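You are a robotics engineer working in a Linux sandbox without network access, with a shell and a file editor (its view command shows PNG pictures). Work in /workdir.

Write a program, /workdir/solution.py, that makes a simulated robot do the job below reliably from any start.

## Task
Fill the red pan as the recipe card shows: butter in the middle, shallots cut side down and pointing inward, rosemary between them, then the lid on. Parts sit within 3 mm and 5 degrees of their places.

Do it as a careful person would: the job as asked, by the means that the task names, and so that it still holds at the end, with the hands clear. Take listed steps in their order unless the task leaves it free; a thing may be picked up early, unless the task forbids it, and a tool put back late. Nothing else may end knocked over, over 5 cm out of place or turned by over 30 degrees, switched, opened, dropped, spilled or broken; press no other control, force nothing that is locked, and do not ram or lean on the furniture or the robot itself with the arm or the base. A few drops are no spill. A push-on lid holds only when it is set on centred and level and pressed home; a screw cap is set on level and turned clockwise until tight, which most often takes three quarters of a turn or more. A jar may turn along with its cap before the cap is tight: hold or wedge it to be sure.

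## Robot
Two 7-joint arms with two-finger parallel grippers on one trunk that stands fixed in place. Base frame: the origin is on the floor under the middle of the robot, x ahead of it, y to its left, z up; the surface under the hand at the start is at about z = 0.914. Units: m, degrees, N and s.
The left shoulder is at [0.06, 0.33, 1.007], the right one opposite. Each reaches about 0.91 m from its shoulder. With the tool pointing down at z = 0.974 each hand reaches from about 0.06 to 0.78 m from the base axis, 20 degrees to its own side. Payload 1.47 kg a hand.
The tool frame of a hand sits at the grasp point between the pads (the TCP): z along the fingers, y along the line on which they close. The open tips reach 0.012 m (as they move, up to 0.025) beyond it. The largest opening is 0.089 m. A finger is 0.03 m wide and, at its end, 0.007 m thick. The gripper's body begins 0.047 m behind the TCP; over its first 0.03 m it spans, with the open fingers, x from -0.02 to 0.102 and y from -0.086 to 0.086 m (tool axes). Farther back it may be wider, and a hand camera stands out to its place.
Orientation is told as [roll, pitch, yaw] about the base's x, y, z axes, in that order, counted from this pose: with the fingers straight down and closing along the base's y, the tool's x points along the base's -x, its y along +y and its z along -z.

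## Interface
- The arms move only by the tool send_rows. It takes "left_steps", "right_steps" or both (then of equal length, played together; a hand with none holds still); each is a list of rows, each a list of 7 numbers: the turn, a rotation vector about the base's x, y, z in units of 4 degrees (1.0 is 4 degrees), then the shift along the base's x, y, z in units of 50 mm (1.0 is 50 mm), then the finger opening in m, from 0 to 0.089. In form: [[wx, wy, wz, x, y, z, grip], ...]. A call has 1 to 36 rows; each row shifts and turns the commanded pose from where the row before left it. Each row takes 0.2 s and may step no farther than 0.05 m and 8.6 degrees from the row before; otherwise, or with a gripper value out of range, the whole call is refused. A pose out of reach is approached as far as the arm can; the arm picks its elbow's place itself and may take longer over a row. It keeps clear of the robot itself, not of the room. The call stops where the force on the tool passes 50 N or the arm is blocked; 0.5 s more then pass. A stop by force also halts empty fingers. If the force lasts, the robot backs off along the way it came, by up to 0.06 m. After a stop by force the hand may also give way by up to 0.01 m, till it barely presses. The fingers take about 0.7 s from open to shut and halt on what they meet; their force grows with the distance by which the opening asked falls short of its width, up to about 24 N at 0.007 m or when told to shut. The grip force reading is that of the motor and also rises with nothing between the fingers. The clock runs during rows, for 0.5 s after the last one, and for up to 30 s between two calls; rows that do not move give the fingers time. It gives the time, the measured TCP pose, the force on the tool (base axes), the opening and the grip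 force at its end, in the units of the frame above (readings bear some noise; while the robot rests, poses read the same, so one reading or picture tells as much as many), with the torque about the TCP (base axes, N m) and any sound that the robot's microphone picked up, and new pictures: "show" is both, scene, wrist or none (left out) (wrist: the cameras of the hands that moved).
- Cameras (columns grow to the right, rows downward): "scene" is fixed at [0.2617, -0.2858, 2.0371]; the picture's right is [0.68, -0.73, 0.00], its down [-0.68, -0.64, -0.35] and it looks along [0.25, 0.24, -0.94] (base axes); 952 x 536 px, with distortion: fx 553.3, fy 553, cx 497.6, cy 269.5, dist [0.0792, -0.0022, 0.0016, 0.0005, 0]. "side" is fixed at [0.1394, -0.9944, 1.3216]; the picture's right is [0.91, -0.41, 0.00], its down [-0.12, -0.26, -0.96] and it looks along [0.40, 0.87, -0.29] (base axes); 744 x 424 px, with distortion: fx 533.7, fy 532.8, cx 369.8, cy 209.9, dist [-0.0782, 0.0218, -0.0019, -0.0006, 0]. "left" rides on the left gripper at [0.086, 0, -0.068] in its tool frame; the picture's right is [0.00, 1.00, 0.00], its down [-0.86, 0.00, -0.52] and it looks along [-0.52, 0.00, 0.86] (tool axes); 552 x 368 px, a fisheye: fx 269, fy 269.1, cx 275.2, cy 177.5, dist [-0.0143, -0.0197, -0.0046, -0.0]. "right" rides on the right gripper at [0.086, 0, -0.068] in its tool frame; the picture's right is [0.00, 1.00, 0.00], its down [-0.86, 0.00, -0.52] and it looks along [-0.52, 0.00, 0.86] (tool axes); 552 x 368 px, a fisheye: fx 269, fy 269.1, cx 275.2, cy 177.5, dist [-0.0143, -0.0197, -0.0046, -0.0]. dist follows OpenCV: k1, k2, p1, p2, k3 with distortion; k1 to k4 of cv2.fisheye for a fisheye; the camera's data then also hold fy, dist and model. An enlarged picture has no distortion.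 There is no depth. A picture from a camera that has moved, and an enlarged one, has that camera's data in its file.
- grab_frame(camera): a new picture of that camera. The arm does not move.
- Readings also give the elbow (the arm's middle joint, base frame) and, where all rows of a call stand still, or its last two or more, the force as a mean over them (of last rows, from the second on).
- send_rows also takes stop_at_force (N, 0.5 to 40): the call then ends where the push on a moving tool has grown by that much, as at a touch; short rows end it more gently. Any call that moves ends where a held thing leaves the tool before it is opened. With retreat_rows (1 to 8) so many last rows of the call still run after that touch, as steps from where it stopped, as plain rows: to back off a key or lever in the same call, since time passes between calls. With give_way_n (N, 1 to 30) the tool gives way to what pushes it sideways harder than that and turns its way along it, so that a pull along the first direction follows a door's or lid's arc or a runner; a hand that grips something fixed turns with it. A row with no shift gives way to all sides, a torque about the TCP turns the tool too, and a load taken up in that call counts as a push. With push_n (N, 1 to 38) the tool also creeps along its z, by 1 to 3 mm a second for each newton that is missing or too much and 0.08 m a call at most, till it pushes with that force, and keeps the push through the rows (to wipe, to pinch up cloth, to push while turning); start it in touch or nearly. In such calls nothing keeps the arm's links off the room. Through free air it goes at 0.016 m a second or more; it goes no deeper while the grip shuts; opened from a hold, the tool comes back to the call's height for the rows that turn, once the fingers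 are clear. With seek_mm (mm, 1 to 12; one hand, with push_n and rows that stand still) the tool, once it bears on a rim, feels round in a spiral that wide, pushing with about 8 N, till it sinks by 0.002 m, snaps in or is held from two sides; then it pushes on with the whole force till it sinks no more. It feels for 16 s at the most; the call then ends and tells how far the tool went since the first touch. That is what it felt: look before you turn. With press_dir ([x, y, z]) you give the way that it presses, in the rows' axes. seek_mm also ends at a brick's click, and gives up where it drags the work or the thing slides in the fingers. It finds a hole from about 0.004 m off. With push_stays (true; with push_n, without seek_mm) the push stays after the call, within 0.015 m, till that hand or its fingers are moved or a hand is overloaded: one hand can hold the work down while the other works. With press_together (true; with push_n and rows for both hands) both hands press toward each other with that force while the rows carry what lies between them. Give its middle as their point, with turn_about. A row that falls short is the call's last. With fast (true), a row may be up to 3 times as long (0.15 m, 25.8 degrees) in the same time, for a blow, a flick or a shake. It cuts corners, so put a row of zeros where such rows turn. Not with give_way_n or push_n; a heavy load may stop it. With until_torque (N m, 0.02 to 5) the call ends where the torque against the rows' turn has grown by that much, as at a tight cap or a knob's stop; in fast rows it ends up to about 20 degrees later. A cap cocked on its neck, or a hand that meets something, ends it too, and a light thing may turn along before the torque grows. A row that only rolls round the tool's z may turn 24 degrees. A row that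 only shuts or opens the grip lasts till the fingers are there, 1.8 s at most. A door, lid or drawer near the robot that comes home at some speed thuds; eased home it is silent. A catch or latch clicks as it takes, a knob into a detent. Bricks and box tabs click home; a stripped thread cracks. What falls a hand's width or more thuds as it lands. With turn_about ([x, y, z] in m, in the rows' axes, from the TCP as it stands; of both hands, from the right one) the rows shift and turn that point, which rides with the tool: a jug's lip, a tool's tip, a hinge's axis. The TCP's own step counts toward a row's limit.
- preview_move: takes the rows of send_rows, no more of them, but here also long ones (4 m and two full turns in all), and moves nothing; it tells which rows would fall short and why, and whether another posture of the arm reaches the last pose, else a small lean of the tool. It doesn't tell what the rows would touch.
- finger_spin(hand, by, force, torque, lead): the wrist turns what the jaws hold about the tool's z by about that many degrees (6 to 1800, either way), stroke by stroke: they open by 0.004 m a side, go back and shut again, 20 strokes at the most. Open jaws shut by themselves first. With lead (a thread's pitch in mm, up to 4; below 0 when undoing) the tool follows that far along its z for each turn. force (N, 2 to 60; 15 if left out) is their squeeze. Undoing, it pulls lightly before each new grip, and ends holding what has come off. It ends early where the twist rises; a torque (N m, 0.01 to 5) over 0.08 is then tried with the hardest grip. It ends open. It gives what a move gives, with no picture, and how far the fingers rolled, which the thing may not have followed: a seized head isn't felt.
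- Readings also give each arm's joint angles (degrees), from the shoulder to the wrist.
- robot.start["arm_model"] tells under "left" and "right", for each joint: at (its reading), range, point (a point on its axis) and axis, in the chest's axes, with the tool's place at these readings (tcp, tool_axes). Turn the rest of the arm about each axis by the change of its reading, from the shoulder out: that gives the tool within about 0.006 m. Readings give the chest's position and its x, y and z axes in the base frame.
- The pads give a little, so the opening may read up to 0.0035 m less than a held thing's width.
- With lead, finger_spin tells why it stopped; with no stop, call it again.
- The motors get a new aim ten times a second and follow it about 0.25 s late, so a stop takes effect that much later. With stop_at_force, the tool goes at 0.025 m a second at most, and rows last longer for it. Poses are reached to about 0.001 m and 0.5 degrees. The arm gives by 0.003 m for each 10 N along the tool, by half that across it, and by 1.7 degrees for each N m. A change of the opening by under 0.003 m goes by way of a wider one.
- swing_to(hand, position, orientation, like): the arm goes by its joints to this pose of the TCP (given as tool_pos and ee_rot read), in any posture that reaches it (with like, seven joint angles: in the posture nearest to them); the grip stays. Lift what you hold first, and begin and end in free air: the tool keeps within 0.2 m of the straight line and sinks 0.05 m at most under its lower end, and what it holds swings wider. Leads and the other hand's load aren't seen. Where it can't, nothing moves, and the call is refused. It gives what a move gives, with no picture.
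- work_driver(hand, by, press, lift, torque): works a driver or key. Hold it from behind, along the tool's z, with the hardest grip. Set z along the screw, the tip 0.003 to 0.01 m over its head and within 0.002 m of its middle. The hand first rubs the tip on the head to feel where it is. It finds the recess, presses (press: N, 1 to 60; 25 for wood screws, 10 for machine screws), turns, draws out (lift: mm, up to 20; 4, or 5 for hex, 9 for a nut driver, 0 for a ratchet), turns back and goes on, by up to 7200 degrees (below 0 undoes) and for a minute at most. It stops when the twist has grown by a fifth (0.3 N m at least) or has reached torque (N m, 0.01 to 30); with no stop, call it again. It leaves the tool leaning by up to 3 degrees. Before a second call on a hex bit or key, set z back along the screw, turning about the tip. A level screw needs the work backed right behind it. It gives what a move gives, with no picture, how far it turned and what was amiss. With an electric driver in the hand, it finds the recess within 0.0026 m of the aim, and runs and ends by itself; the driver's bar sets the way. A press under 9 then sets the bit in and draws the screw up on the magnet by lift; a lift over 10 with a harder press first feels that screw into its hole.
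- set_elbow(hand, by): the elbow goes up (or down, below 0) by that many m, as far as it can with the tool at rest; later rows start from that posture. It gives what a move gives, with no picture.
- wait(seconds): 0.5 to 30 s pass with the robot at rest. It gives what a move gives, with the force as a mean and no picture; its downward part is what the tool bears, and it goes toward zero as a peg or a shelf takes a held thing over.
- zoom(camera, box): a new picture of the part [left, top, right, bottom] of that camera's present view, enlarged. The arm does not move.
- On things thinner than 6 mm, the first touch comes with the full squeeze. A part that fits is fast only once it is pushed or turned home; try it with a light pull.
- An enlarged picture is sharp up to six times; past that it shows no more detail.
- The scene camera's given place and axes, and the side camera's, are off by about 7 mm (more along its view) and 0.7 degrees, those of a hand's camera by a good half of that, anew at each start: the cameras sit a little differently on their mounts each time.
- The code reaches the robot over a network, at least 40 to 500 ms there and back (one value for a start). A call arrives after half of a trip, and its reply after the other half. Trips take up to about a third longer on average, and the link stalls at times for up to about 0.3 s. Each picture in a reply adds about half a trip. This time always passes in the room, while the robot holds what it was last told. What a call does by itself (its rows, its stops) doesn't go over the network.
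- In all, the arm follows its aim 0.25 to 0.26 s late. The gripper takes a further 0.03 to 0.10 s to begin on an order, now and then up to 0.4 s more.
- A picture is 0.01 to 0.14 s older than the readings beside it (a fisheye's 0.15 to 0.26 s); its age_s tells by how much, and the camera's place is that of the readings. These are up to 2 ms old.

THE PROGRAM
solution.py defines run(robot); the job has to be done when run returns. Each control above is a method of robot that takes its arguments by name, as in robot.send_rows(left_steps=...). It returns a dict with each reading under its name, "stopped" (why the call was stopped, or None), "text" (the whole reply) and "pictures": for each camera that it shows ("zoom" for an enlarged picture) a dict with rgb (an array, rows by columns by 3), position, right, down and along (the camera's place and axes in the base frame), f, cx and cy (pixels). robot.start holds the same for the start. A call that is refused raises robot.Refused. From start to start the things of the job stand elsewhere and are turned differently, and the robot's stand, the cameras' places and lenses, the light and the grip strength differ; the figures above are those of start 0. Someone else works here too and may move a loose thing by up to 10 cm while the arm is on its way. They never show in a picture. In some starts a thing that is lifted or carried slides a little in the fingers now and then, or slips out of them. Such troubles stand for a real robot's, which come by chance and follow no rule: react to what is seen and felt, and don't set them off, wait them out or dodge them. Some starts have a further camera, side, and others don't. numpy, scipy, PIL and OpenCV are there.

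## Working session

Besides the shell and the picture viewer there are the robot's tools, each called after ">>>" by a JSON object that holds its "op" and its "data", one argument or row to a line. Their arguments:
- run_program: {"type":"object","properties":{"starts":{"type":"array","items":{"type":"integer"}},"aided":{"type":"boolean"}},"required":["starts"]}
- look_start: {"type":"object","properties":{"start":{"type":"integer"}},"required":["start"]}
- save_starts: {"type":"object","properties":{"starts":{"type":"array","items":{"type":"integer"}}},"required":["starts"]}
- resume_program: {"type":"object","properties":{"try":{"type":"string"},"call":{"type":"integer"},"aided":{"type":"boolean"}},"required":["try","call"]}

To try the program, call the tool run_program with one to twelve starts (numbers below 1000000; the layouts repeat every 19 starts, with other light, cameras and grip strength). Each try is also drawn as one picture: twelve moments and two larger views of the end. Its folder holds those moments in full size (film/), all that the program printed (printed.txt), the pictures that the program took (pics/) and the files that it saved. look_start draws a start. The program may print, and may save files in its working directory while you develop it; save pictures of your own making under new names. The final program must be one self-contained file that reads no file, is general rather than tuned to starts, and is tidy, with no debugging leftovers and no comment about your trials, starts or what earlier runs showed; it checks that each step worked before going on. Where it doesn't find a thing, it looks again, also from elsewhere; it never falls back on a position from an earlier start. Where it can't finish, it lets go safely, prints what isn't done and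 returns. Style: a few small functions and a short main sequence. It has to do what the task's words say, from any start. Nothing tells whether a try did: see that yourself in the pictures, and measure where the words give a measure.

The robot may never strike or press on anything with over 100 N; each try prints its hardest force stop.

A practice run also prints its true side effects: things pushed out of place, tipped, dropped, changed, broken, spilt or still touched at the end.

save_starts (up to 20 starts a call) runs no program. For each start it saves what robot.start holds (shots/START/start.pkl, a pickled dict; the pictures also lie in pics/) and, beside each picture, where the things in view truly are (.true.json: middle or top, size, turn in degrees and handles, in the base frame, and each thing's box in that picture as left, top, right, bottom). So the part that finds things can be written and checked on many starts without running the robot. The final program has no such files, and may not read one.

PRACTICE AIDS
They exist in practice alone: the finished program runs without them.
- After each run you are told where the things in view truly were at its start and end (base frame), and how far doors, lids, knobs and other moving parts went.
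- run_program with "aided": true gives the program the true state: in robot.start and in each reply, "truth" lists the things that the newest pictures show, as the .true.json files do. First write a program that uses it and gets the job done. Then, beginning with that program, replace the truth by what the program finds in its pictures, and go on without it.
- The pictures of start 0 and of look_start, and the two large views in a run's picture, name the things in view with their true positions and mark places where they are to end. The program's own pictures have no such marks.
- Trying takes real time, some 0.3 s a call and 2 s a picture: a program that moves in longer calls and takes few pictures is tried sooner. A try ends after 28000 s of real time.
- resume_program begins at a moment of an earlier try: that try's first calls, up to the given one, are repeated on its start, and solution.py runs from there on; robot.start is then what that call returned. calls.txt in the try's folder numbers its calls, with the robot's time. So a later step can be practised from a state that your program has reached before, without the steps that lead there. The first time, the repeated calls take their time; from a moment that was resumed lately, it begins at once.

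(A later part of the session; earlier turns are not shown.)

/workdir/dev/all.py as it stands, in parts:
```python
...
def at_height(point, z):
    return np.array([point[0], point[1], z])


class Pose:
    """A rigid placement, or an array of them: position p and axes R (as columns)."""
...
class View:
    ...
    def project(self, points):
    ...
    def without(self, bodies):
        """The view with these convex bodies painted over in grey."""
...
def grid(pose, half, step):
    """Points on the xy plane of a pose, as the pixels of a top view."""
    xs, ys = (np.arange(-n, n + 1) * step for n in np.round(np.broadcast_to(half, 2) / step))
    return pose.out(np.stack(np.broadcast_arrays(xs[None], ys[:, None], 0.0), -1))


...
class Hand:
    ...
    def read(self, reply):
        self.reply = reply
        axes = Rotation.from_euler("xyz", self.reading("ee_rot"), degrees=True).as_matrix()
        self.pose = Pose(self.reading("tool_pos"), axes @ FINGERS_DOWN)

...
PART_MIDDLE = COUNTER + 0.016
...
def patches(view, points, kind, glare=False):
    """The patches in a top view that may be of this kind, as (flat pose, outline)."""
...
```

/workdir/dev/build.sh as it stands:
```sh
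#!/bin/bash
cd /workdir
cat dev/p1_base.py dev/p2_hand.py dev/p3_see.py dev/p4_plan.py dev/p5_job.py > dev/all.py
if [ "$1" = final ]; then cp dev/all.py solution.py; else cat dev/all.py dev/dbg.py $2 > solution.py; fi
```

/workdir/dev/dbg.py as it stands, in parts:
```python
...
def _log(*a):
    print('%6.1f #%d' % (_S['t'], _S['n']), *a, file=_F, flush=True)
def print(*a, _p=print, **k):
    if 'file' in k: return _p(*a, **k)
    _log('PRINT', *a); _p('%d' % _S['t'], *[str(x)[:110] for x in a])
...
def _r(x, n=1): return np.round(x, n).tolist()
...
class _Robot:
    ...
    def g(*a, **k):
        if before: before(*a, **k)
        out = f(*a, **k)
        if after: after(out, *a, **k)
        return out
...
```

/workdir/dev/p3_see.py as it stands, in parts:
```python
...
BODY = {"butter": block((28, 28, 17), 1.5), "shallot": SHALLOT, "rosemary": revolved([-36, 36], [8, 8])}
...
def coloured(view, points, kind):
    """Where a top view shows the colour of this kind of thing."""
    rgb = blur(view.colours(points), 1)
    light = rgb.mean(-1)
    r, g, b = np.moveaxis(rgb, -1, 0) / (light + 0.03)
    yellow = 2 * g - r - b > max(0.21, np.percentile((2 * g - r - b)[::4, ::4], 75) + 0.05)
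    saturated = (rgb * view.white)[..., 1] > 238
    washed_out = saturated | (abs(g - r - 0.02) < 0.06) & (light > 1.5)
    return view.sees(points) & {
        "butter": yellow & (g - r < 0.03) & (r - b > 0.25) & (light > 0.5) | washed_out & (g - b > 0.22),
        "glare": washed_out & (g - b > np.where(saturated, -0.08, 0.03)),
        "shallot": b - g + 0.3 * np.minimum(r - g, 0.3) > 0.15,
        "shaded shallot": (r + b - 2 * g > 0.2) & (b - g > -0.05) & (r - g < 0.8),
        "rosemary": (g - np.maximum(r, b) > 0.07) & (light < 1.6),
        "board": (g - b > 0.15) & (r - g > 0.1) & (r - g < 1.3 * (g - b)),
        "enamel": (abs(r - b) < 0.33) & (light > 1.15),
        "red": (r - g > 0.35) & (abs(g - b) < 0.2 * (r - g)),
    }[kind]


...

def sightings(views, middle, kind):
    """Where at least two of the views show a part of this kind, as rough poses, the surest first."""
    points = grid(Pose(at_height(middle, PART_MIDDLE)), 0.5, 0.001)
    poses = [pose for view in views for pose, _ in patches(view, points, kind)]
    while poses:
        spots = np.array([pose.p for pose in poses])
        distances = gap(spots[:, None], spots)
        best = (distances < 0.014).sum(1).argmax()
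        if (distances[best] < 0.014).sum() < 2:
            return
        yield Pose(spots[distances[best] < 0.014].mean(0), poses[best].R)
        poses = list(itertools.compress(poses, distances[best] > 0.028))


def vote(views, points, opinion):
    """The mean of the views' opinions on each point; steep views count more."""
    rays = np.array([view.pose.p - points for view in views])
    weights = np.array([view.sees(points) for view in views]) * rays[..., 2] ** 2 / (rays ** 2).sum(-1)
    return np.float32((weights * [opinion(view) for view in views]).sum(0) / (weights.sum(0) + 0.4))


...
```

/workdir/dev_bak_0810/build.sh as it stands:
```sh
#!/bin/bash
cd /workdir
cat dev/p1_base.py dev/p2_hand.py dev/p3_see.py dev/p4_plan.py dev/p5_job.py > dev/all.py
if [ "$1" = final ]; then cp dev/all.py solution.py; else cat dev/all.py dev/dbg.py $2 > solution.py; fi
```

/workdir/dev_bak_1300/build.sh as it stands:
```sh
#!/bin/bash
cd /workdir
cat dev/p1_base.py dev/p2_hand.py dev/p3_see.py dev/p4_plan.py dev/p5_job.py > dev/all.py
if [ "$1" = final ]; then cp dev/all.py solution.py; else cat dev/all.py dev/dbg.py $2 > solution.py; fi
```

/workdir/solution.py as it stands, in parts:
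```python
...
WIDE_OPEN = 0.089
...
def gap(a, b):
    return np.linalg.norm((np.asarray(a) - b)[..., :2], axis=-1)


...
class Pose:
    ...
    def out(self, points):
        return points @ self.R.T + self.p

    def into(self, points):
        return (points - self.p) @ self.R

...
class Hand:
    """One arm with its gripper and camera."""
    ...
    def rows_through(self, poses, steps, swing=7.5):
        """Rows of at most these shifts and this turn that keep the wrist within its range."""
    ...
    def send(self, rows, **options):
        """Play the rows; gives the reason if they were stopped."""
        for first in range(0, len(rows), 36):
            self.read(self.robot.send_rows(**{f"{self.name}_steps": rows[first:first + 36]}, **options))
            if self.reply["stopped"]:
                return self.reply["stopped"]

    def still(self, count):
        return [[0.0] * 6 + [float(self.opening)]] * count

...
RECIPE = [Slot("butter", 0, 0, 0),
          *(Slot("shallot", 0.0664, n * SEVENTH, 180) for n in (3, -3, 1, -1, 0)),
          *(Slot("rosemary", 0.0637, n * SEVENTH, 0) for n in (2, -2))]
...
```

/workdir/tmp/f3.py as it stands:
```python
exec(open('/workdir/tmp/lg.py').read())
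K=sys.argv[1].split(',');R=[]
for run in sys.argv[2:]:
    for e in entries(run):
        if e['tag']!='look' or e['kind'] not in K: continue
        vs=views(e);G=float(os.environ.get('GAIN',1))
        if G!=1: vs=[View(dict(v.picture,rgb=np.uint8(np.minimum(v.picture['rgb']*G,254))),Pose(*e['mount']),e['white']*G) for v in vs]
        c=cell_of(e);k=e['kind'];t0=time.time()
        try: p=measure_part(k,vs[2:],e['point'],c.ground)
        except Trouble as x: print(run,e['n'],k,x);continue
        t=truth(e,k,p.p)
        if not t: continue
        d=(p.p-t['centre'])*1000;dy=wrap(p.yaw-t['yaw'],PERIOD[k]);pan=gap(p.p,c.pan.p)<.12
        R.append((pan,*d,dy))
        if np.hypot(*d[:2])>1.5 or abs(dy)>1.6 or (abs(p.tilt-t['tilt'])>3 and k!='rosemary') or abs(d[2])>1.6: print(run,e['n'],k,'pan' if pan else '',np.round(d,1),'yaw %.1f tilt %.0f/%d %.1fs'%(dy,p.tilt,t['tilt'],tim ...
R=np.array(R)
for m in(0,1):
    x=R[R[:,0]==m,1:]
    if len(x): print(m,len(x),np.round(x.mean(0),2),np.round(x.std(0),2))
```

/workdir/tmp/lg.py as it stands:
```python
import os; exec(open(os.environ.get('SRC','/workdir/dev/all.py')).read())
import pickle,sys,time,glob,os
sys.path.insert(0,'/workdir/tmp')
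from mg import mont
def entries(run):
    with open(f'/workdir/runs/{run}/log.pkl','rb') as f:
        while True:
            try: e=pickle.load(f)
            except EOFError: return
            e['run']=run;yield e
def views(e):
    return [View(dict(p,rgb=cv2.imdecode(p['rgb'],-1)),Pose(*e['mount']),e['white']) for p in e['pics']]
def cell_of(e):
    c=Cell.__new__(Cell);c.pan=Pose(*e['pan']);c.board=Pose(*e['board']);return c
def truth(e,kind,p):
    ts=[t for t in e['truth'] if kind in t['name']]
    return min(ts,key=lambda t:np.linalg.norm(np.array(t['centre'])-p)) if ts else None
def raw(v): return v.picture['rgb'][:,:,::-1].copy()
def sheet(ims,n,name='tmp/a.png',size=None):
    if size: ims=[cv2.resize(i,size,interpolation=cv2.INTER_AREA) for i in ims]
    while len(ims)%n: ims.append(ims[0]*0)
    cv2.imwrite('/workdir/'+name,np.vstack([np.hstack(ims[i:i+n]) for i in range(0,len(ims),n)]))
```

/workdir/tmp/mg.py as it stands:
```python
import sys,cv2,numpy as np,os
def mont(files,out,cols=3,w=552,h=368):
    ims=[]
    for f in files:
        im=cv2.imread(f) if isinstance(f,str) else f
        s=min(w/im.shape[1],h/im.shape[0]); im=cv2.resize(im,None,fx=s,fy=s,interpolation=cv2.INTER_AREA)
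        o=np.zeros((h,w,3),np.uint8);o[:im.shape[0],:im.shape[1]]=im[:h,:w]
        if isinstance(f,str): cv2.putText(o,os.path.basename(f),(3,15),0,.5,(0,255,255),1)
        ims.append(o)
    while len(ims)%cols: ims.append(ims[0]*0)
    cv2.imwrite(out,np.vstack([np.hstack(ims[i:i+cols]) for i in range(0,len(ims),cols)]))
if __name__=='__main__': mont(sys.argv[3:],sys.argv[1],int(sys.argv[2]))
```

```bash
cd /workdir; cat > tmp/n1.py <<'E'
exec(open('/workdir/tmp/lg.py').read())
import collections
for f in sorted(glob.glob('/workdir/runs/*/log.pkl')):
    run=f.split('/')[-2]
    try: c=collections.Counter((e['tag'],e.get('kind'),bool(e['truth'])) for e in entries(run))
    except Exception as x: c=x
    if c: print(run,dict(c) if not isinstance(c,Exception) else c)
E
python tmp/n1.py 2>&1 | cut -c1-220
```

```text
004_start0 list indices must be integers or slices, not str
005_start0 list indices must be integers or slices, not str
006_start13 list indices must be integers or slices, not str
007_start20 'tag'
007_start21 'tag'
007_start7 'tag'
008_start1 'tag'
008_start12 'tag'
008_start14 'tag'
008_start16 'tag'
008_start2 'tag'
008_start26 'tag'
008_start30 'tag'
008_start4 'tag'
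008_start8 'tag'
008_start9 'tag'
010_start1 {('sweep', None, True): 6, ('look', 'butter', True): 2, ('look', 'shallot', True): 20}
010_start6 {('sweep', None, True): 4, ('look', 'butter', True): 2, ('look', 'shallot', True): 24}
012_start23 {('sweep', None, True): 2, ('look', 'rosemary', True): 3, ('turn', None, True): 1}
012_start32 {('sweep', None, True): 2, ('look', 'rosemary', True): 4, ('turn', None, True): 2}
013_start32 {('sweep', None, True): 2, ('look', 'rosemary', True): 11, ('turn', None, True): 9}
013_start35 {('sweep', None, True): 2, ('look', 'rosemary', True): 11, ('turn', None, True): 9}
014_start23 {('sweep', None, True): 4, ('look', 'shallot', True): 12}
014_start35 {('sweep', None, True): 4, ('look', 'shallot', True): 12}
017_start0 {('sweep', None, True): 12, ('look', 'knob', True): 1}
017_start1 {('sweep', None, True): 12, ('look', 'knob', True): 1}
017_start14 {('sweep', None, True): 5, ('look', 'knob', True): 4}
017_start17 {('sweep', None, True): 4, ('look', 'knob', True): 3}
017_start2 {('sweep', None, True): 12, ('look', 'knob', True): 1}
017_start3 {('sweep', None, True): 12, ('look', 'knob', True): 1}
017_start7 {('sweep', None, True): 12, ('look', 'knob', True): 1}
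017_start9 {('sweep', None, True): 4, ('look', 'knob', True): 4}
019_start0 {('sweep', None, True): 5, ('look', 'knob', True): 3}
019_start1 {('sweep', None, True): 5, ('look', 'knob', True): 3}
019_start11 {('sweep', None, True): 5, ('look', 'knob', True): 3}
019_start2 {('sweep', None, True): 5, ('look', 'knob', True): 3}
019_start26 {('sweep', None, True): 5, ('look', 'knob', True): 3}
019_start3 {('sweep', None, True): 5, ('look', 'knob', True): 3}
019_start7 {('sweep', None, True): 21, ('look', 'knob', True): 3}
020_start26 {('sweep', None, True): 4, ('look', 'knob', True): 4}
020_start3 {('sweep', None, True): 4, ('look', 'knob', True): 4}
020_start45 {('sweep', None, True): 4, ('look', 'knob', True): 5}
020_start7 {('sweep', None, True): 4, ('look', 'knob', True): 4}
025_start129 {('sweep', None, True): 6, ('look', 'shallot', True): 7}
```

```bash
cd /workdir; R="010_start1 010_start6 014_start23 014_start35"
export OMP_NUM_THREADS=1
(time python tmp/f3.py shallot $R > tmp/o1.txt 2>&1) 2>&1 | grep real &
(time SRC=/workdir/tmp/final_v2.py python tmp/f3.py shallot $R > tmp/o2.txt 2>&1) 2>&1 | grep real &
wait; echo v3; cat tmp/o1.txt; echo v2; cat tmp/o2.txt
R="010_start1 010_start6 014_start23 014_start35 012_start23 012_start32 013_start35 017_start0 017_start1 017_start14 017_start17 017_start2 017_start3 017_start7 017_start9 019_start11 019_start26 020_start45"
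(python tmp/v2.py shallot $R > tmp/o1.txt 2>&1) &
(SRC=/workdir/tmp/final_v2.py python tmp/v2.py shallot $R > tmp/o2.txt 2>&1) &
wait; echo v3; cat tmp/o1.txt; echo v2; cat tmp/o2.txt
```

```text
real	2m3.559s
real	2m3.717s
v3
010_start6 100 shallot  [ 0.6 -0.6  0.3] yaw -0.1 tilt 21/18 1.6s
014_start35 139 shallot  [0.2 0.8 0.9] yaw 0.9 tilt 154/157 2.3s
0 46 [ 0.2  -0.16  0.6  -0.11] [0.39 0.38 0.2  0.53]
1 22 [0.02 0.09 0.5  0.13] [0.36 0.36 0.   0.37]
v2
010_start6 100 shallot  [ 0.6 -0.6  0.3] yaw -0.1 tilt 21/18 1.7s
014_start35 139 shallot  [0.2 0.8 0.9] yaw 0.9 tilt 154/157 2.4s
0 46 [ 0.2  -0.16  0.6  -0.11] [0.39 0.38 0.2  0.53]
1 22 [0.02 0.09 0.5  0.13] [0.36 0.36 0.   0.37]
v3
010_start1 30  s [8, 4, 4, 3, 2] | [(2, [0.33, 0.15]), 1]
010_start1 148  s [7, 7, 5, 4, 4] | [(2, [0.88, 0.21]), 1]
010_start1 414  s [8, 8, 7, 4, 3] | [1, 1]
010_start6 30  s [7, 7, 6, 5, 4] | [1]
010_start6 175  s [7, 6, 5, 4, 4] | []
014_start23 30  s [6, 4, 4, 3, 3] | [1]
014_start23 172  s [6, 5, 5, 5, 5] | [1]
014_start35 30  s [7, 7, 6, 5, 5] | [1, 1]
014_start35 175  s [7, 6, 6, 5, 5] | [1]
012_start23 30  s [6, 4, 4, 3, 3] | [1]
012_start32 30  s [7, 7, 4, 4, 4] | [1, 1]
013_start35 30  s [7, 7, 6, 6, 5] | [1, 1]
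017_start0 30  s [5, 5, 4, 4, 4] | [1]
017_start1 30  s [8, 4, 4, 3, 2] | [(2, [0.33, 0.15]), 1]
017_start14 30  s [7, 7, 5, 4, 3] | [1, 1]
017_start17 30  s [7, 6, 5, 4, 4] | [1, 1]
017_start2 30  s [7, 7, 6, 6, 4] | [1]
017_start3 30  s [7, 7, 6, 6, 5] | [1]
017_start7 30  s [7, 7, 7, 5, 4] | []
017_start9 30  s [7, 6, 6, 5, 4] | [1]
019_start11 30  s [7, 6, 6, 5, 5] | [1]
019_start26 30  s [7, 7, 6, 5, 4] | [1]
020_start45 30  s [7, 7, 7, 5, 5] | []
v2
010_start1 30  s [8, 4, 4, 3, 2] | [1, 1]
010_start1 148  s [7, 7, 5, 4, 4] | [1, 1]
010_start1 414  s [8, 8, 7, 4, 3] | []
010_start6 30  s [7, 7, 6, 5, 4] | [1]
010_start6 175  s [7, 6, 5, 4, 4] | []
014_start23 30  s [6, 4, 4, 3, 3] | [1]
014_start23 172  s [5, 5, 5, 5, 5] | [1, 1]
014_start35 30  s [7, 7, 6, 5, 5] | [1, 1]
014_start35 175  s [7, 6, 6, 5, 5] | [1, 1]
012_start23 30  s [6, 4, 4, 3, 3] | [1]
012_start32 30  s [7, 7, 4, 4, 4] | [1, 1]
013_start35 30  s [7, 7, 6, 6, 5] | [1, 1]
017_start0 30  s [5, 5, 4, 4, 4] | [1]
017_start1 30  s [8, 4, 4, 3, 2] | [1, 1]
017_start14 30  s [7, 7, 5, 4, 3] | [1, 1]
017_start17 30  s [7, 6, 5, 4, 4] | [1, 1]
017_start2 30  s [7, 7, 6, 6, 4] | [1]
017_start3 30  s [7, 7, 6, 6, 5] | [1]
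017_start7 30  s [7, 7, 6, 5, 4] | []
017_start9 30  s [7, 6, 6, 5, 4] | [1]
019_start11 30  s [7, 6, 6, 5, 5] | [1]
019_start26 30  s [7, 7, 6, 5, 4] | [1]
020_start45 30  s [7, 7, 6, 5, 4] | []
```

```bash
cd /workdir; cat > tmp/n2.py <<'E'
exec(open('/workdir/tmp/lg.py').read())
run=sys.argv[1]; n=int(sys.argv[2])
es=[e for e in entries(run) if e['tag']=='sweep']
i=[k for k,e in enumerate(es) if e['n']==n][0]; a,b=es[i-1],es[i]
print([(t['name'],np.round(t['centre'],3).tolist()) for t in b['truth'] if 'shallot' in t['name'] or 'enamel' in t['name'] or 'lid' in t['name']])
print([(t['name'],np.round(t['centre'],3).tolist()) for t in a['truth'] if 'shallot' in t['name']])
ims=[]
points=grid(Pose(at_height((b['pan'][0]+b['board'][0])/2,PART_MIDDLE)),0.5,0.001)
for v in views(a)+views(b):
    im=raw(v)
    for pose,o in patches(v,points,'shallot'):
        for p in v.project(o): cv2.circle(im,tuple(np.int32(p)),1,(0,255,0),-1)
        cv2.circle(im,tuple(np.int32(v.project(pose.p))),3,(0,255,255),-1)
    cv2.circle(im,tuple(np.int32(v.project(np.array([float(sys.argv[3]),float(sys.argv[4]),PART_MIDDLE])))),25,(255,255,0),1)
    ims.append(im)
sheet(ims,3)
E
python tmp/n2.py 010_start1 30 0.33 0.15
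```

```text
[('red enamel pan', [0.418, -0.334, 0.939]), ('shallot half', [0.466, 0.022, 0.935]), ('shallot half', [0.481, 0.18, 0.93]), ('shallot half', [0.627, 0.173, 0.93]), ('shallot half', [0.322, 0.152, 0.923]), ('shallot half', [0.385, 0.139, 0.935]), ('glass pan lid', [0.391, -0.59, 0.94])]
[('shallot half', [0.466, 0.022, 0.935]), ('shallot half', [0.481, 0.18, 0.93]), ('shallot half', [0.627, 0.173, 0.93]), ('shallot half', [0.322, 0.152, 0.923]), ('shallot half', [0.385, 0.139, 0.935])]
```

View /workdir/tmp/a.png

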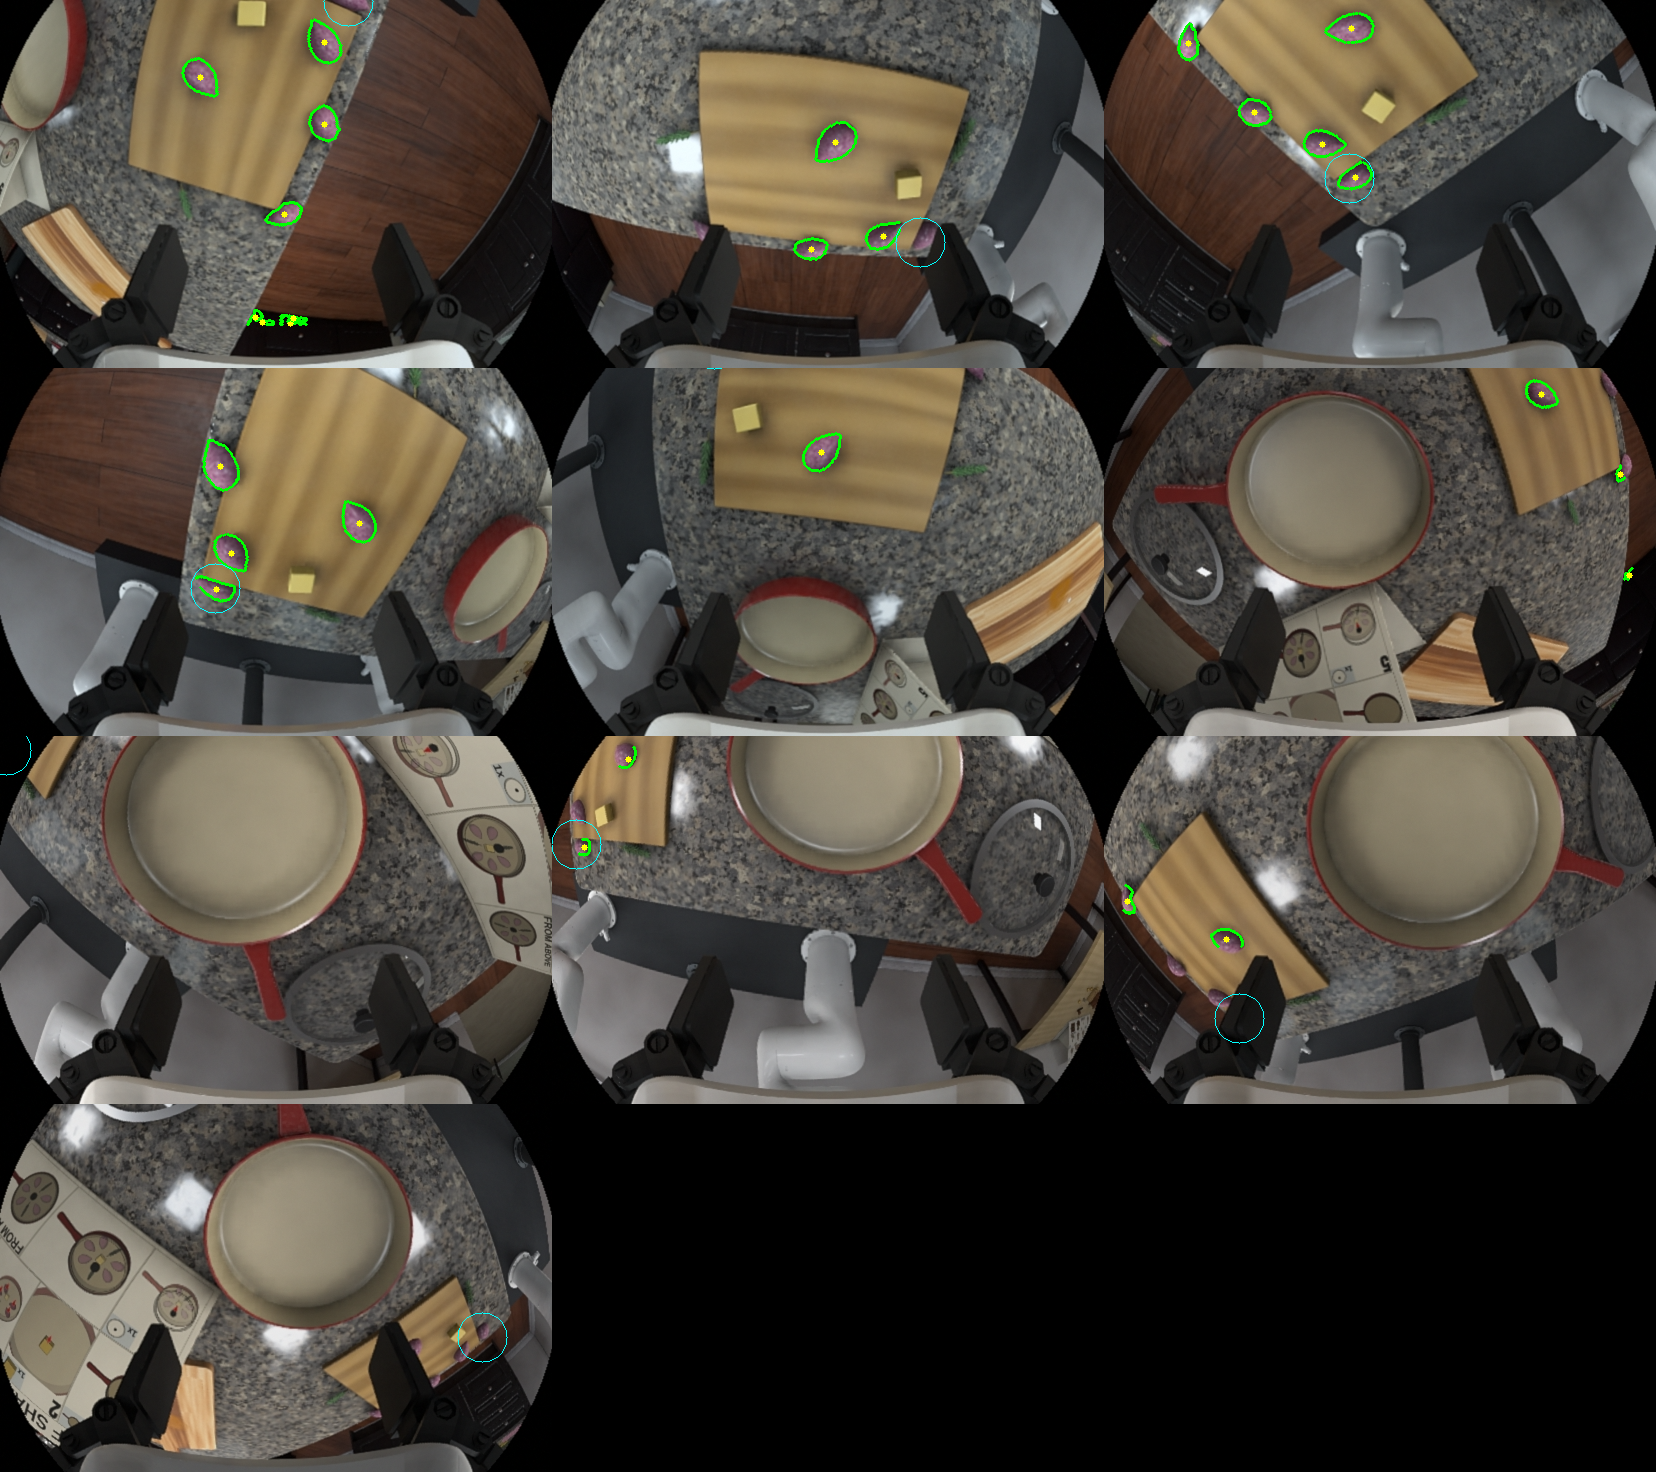

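```bash
cd /workdir; python - <<'E'
import re
p='dev/p3_see.py'; s=open(p).read()
s=s.replace('''"shallot": b - g + 0.3 * np.minimum(r - g, 0.3) > 0.15,''','''"shallot": (b - g + 0.3 * np.minimum(r - g, 0.3) > 0.15) & (light > 0.25),''')
old=s[s.index('def sightings('):s.index('def vote(')]
new='''def sightings(views, middle, kind):
    """Where at least two of the views show a part of this kind, as rough poses, the surest first."""
    points = grid(Pose(at_height(middle, PART_MIDDLE)), 0.5, 0.001)
    found = [(view, pose) for view in views for pose, _ in patches(view, points, kind)]
    while found:
        groups = [{view: other for view, other in found if gap(other.p, pose.p) < 0.014} for _, pose in found]
        poses = list(max(groups, key=len).values())
        if len(poses) < 2:
            return
        spot = np.mean([pose.p for pose in poses], 0)
        yield Pose(spot, poses[0].R)
        found = [(view, pose) for view, pose in found if gap(pose.p, spot) > 0.028]


'''
s=s.replace(old,new); open(p,'w').write(s)
E
bash dev/build.sh x >/dev/null; cp tmp/final_v2.py solution.py
cat > tmp/v3.py <<'E'
# sightings in every survey against the truth
exec(open('/workdir/tmp/lg.py').read())
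K=sys.argv[1].split(',')
for run in sys.argv[2:]:
    es=[e for e in entries(run) if e['tag']=='sweep'];k=0
    for a,b in zip(es,es[1:]):
        if a['hand']==b['hand'] or gap(b['point'],b['pan'][0])>.01 or gap(a['point'],a['pan'][0])<.15: continue
        k+=1
        if k>3: break
        vs=views(a)+views(b);c=cell_of(b);s=''
        for kind in K:
            ts=list({tuple(t['centre']):t for t in a['truth']+b['truth'] if kind in t['name']}.values())
            placed=[c.pan@sl.pose for sl in RECIPE if sl.kind==kind and any(gap(t['centre'],c.pan.out(sl.pose.p))<.004 for t in ts)]
            loose=[t for t in ts if all(gap(t['centre'],p.p)>.004 for p in placed)]
            got=list(sightings([v.without([p.out(BODY[kind]) for p in placed]) for v in vs],(c.pan.p+c.board.p)/2,kind))
            s+=' | %s placed %d loose %d got %s'%(kind[0],len(placed),len(loose),[int(min([gap(g.p,t['centre']) for t in loose]+[.999])*1e3) for g in got])
        print(run,b['n'],s,flush=True)
E
export OMP_NUM_THREADS=1
python tmp/v3.py butter,shallot,rosemary 010_start1 010_start6 014_start23 014_start35 012_start23 012_start32 013_start35 025_start129 > tmp/o1.txt 2>&1 &
python tmp/v3.py butter,shallot,rosemary 017_start0 017_start1 017_start14 017_start17 017_start2 017_start3 017_start7 017_start9 019_start11 019_start26 020_start45 > tmp/o2.txt 2>&1 &
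wait; cat tmp/o1.txt tmp/o2.txt
python tmp/f3.py shallot 010_start1 014_start23 > tmp/o1.txt 2>&1 & python tmp/f3.py shallot 010_start6 014_start35 025_start129 > tmp/o2.txt 2>&1 & wait; cat tmp/o1.txt tmp/o2.txt
```

```text
010_start1 30  | b placed 0 loose 1 got [2] | s placed 0 loose 5 got [4, 6, 2, 7, 8] | r placed 0 loose 2 got [4, 9]
010_start1 148  | b placed 1 loose 0 got [] | s placed 2 loose 3 got [7, 7, 8] | r placed 0 loose 2 got [3, 6]
010_start1 414  | b placed 1 loose 0 got [] | s placed 3 loose 2 got [6, 8] | r placed 0 loose 2 got [2, 8]
010_start6 30  | b placed 0 loose 1 got [2] | s placed 0 loose 5 got [3, 3, 11, 14, 5] | r placed 0 loose 2 got [3, 3]
010_start6 175  | b placed 1 loose 0 got [] | s placed 2 loose 3 got [17, 8, 3] | r placed 0 loose 2 got [3, 3]
014_start23 30  | b placed 0 loose 1 got [3] | s placed 0 loose 5 got [3, 3, 2, 2, 6] | r placed 0 loose 2 got [11, 3]
014_start23 172  | b placed 0 loose 1 got [4] | s placed 0 loose 5 got [3, 4, 2, 5, 3] | r placed 0 loose 2 got [4, 11]
014_start35 30  | b placed 0 loose 1 got [1] | s placed 0 loose 5 got [3, 2, 6, 6, 7] | r placed 0 loose 2 got [9, 2]
014_start35 175  | b placed 0 loose 1 got [0] | s placed 0 loose 5 got [2, 4, 7, 2, 6] | r placed 0 loose 2 got [8, 2]
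012_start23 30  | b placed 0 loose 1 got [2] | s placed 0 loose 5 got [3, 3, 2, 4, 1] | r placed 0 loose 2 got [11, 3]
012_start32 30  | b placed 0 loose 1 got [4] | s placed 0 loose 5 got [4, 7, 5, 5, 2] | r placed 0 loose 2 got [2, 7]
013_start35 30  | b placed 0 loose 1 got [1] | s placed 0 loose 5 got [3, 2, 8, 6, 7] | r placed 0 loose 2 got [8, 2]
025_start129 30  | b placed 0 loose 1 got [1] | s placed 0 loose 5 got [3, 4, 0, 1, 2] | r placed 0 loose 2 got [3, 2]
017_start0 30  | b placed 0 loose 1 got [5] | s placed 0 loose 5 got [7, 8, 4, 8, 9] | r placed 0 loose 2 got [4, 6]
017_start1 30  | b placed 0 loose 1 got [2] | s placed 0 loose 5 got [4, 6, 2, 7, 7] | r placed 0 loose 2 got [3, 8]
017_start14 30  | b placed 0 loose 1 got [1, 276] | s placed 0 loose 5 got [4, 2, 8, 5, 10] | r placed 0 loose 2 got [3, 11]
017_start17 30  | b placed 0 loose 1 got [5] | s placed 0 loose 5 got [3, 11, 3, 8, 6] | r placed 0 loose 2 got [3, 6]
017_start2 30  | b placed 0 loose 1 got [0] | s placed 0 loose 5 got [3, 6, 3, 3, 11] | r placed 0 loose 2 got [5, 11]
017_start3 30  | b placed 0 loose 1 got [1] | s placed 0 loose 5 got [3, 4, 2, 6, 3] | r placed 0 loose 2 got [4]
017_start7 30  | b placed 0 loose 1 got [4] | s placed 0 loose 5 got [4, 13, 11, 1, 6] | r placed 0 loose 2 got [4, 4]
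017_start9 30  | b placed 0 loose 1 got [0] | s placed 0 loose 5 got [2, 0, 2, 2, 5] | r placed 0 loose 2 got [2, 4]
019_start11 30  | b placed 0 loose 1 got [0] | s placed 0 loose 5 got [4, 8, 3, 2, 10] | r placed 0 loose 2 got [9, 3]
019_start26 30  | b placed 0 loose 1 got [4] | s placed 0 loose 5 got [4, 14, 12, 1, 5] | r placed 0 loose 2 got [3, 4]
020_start45 30  | b placed 0 loose 1 got [4] | s placed 0 loose 5 got [3, 13, 11, 1, 6] | r placed 0 loose 2 got [4, 4]
0 22 [ 0.06 -0.25  0.57 -0.29] [0.35 0.35 0.13 0.5 ]
1 10 [ 0.1  -0.09  0.5   0.26] [0.38 0.33 0.   0.33]
010_start6 100 shallot  [ 0.6 -0.6  0.3] yaw -0.1 tilt 21/18 1.7s
014_start35 139 shallot  [0.2 0.8 0.9] yaw 0.9 tilt 154/157 2.1s
025_start129 117 shallot pan [ 2.8 -3.  -0.4] yaw -3.4 tilt 22/0 1.7s
025_start129 165 shallot pan [ 0.8 -0.9  0.5] yaw 2.5 tilt 0/0 2.5s
0 24 [ 0.34 -0.08  0.63  0.04] [0.37 0.39 0.25 0.51]
1 19 [ 0.32 -0.09  0.5  -0.1 ] [0.73 0.8  0.3  1.08]
```

```bash
cd /workdir; cat > tmp/exp_slip.py <<'E'

_LIMIT = 6000
_move0 = Hand.move
def _move(self, *poses, step=0.04, rest=0):
    cell = _S['cell']
    rng = _S.setdefault('rng', np.random.default_rng(int(abs(self.robot.start['right_tool_pos'][0]) * 1e4)))
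    if step == (0.008, 0.02, 0.03) and gap(poses[-1].p, cell.pan.p) < 0.11 < gap(poses[0].p, cell.pan.p):
        placed = sum(bool(p.slot) for p in cell.parts)
        if _S.get('drops', 0) < 3 and placed >= 2 and rng.random() < 0.5:
            _S['drops'] = _S.get('drops', 0) + 1
            rows = np.array(self.rows_through(poses, step))
            pos = self.pose.p + np.cumsum(rows[:, 3:6], 0) * 0.05
            ks = np.flatnonzero(gap(pos, cell.pan.p) < 0.14)
            k = rng.choice(ks[:-1]) if len(ks) > 1 else ks[0]
            self.opening = min(self.opening + 0.02, WIDE_OPEN)
            rows[k:, 6] = self.opening
            _log('FORCED DROP at', _r(cell.pan.into(pos[k]) * 1000, 0)); _S['short'].append('X')
            self.send(rows.tolist() + self.still(2))
            return
    return _move0(self, *poses, step=step, rest=rest)
Hand.move = _move
E
bash dev/build.sh x tmp/exp_slip.py; python -c "import ast;ast.parse(open('solution.py').read())"; df -h /workdir | tail -1
```

```text
/dev/vda        252G  2.7G   79G   4% /
```

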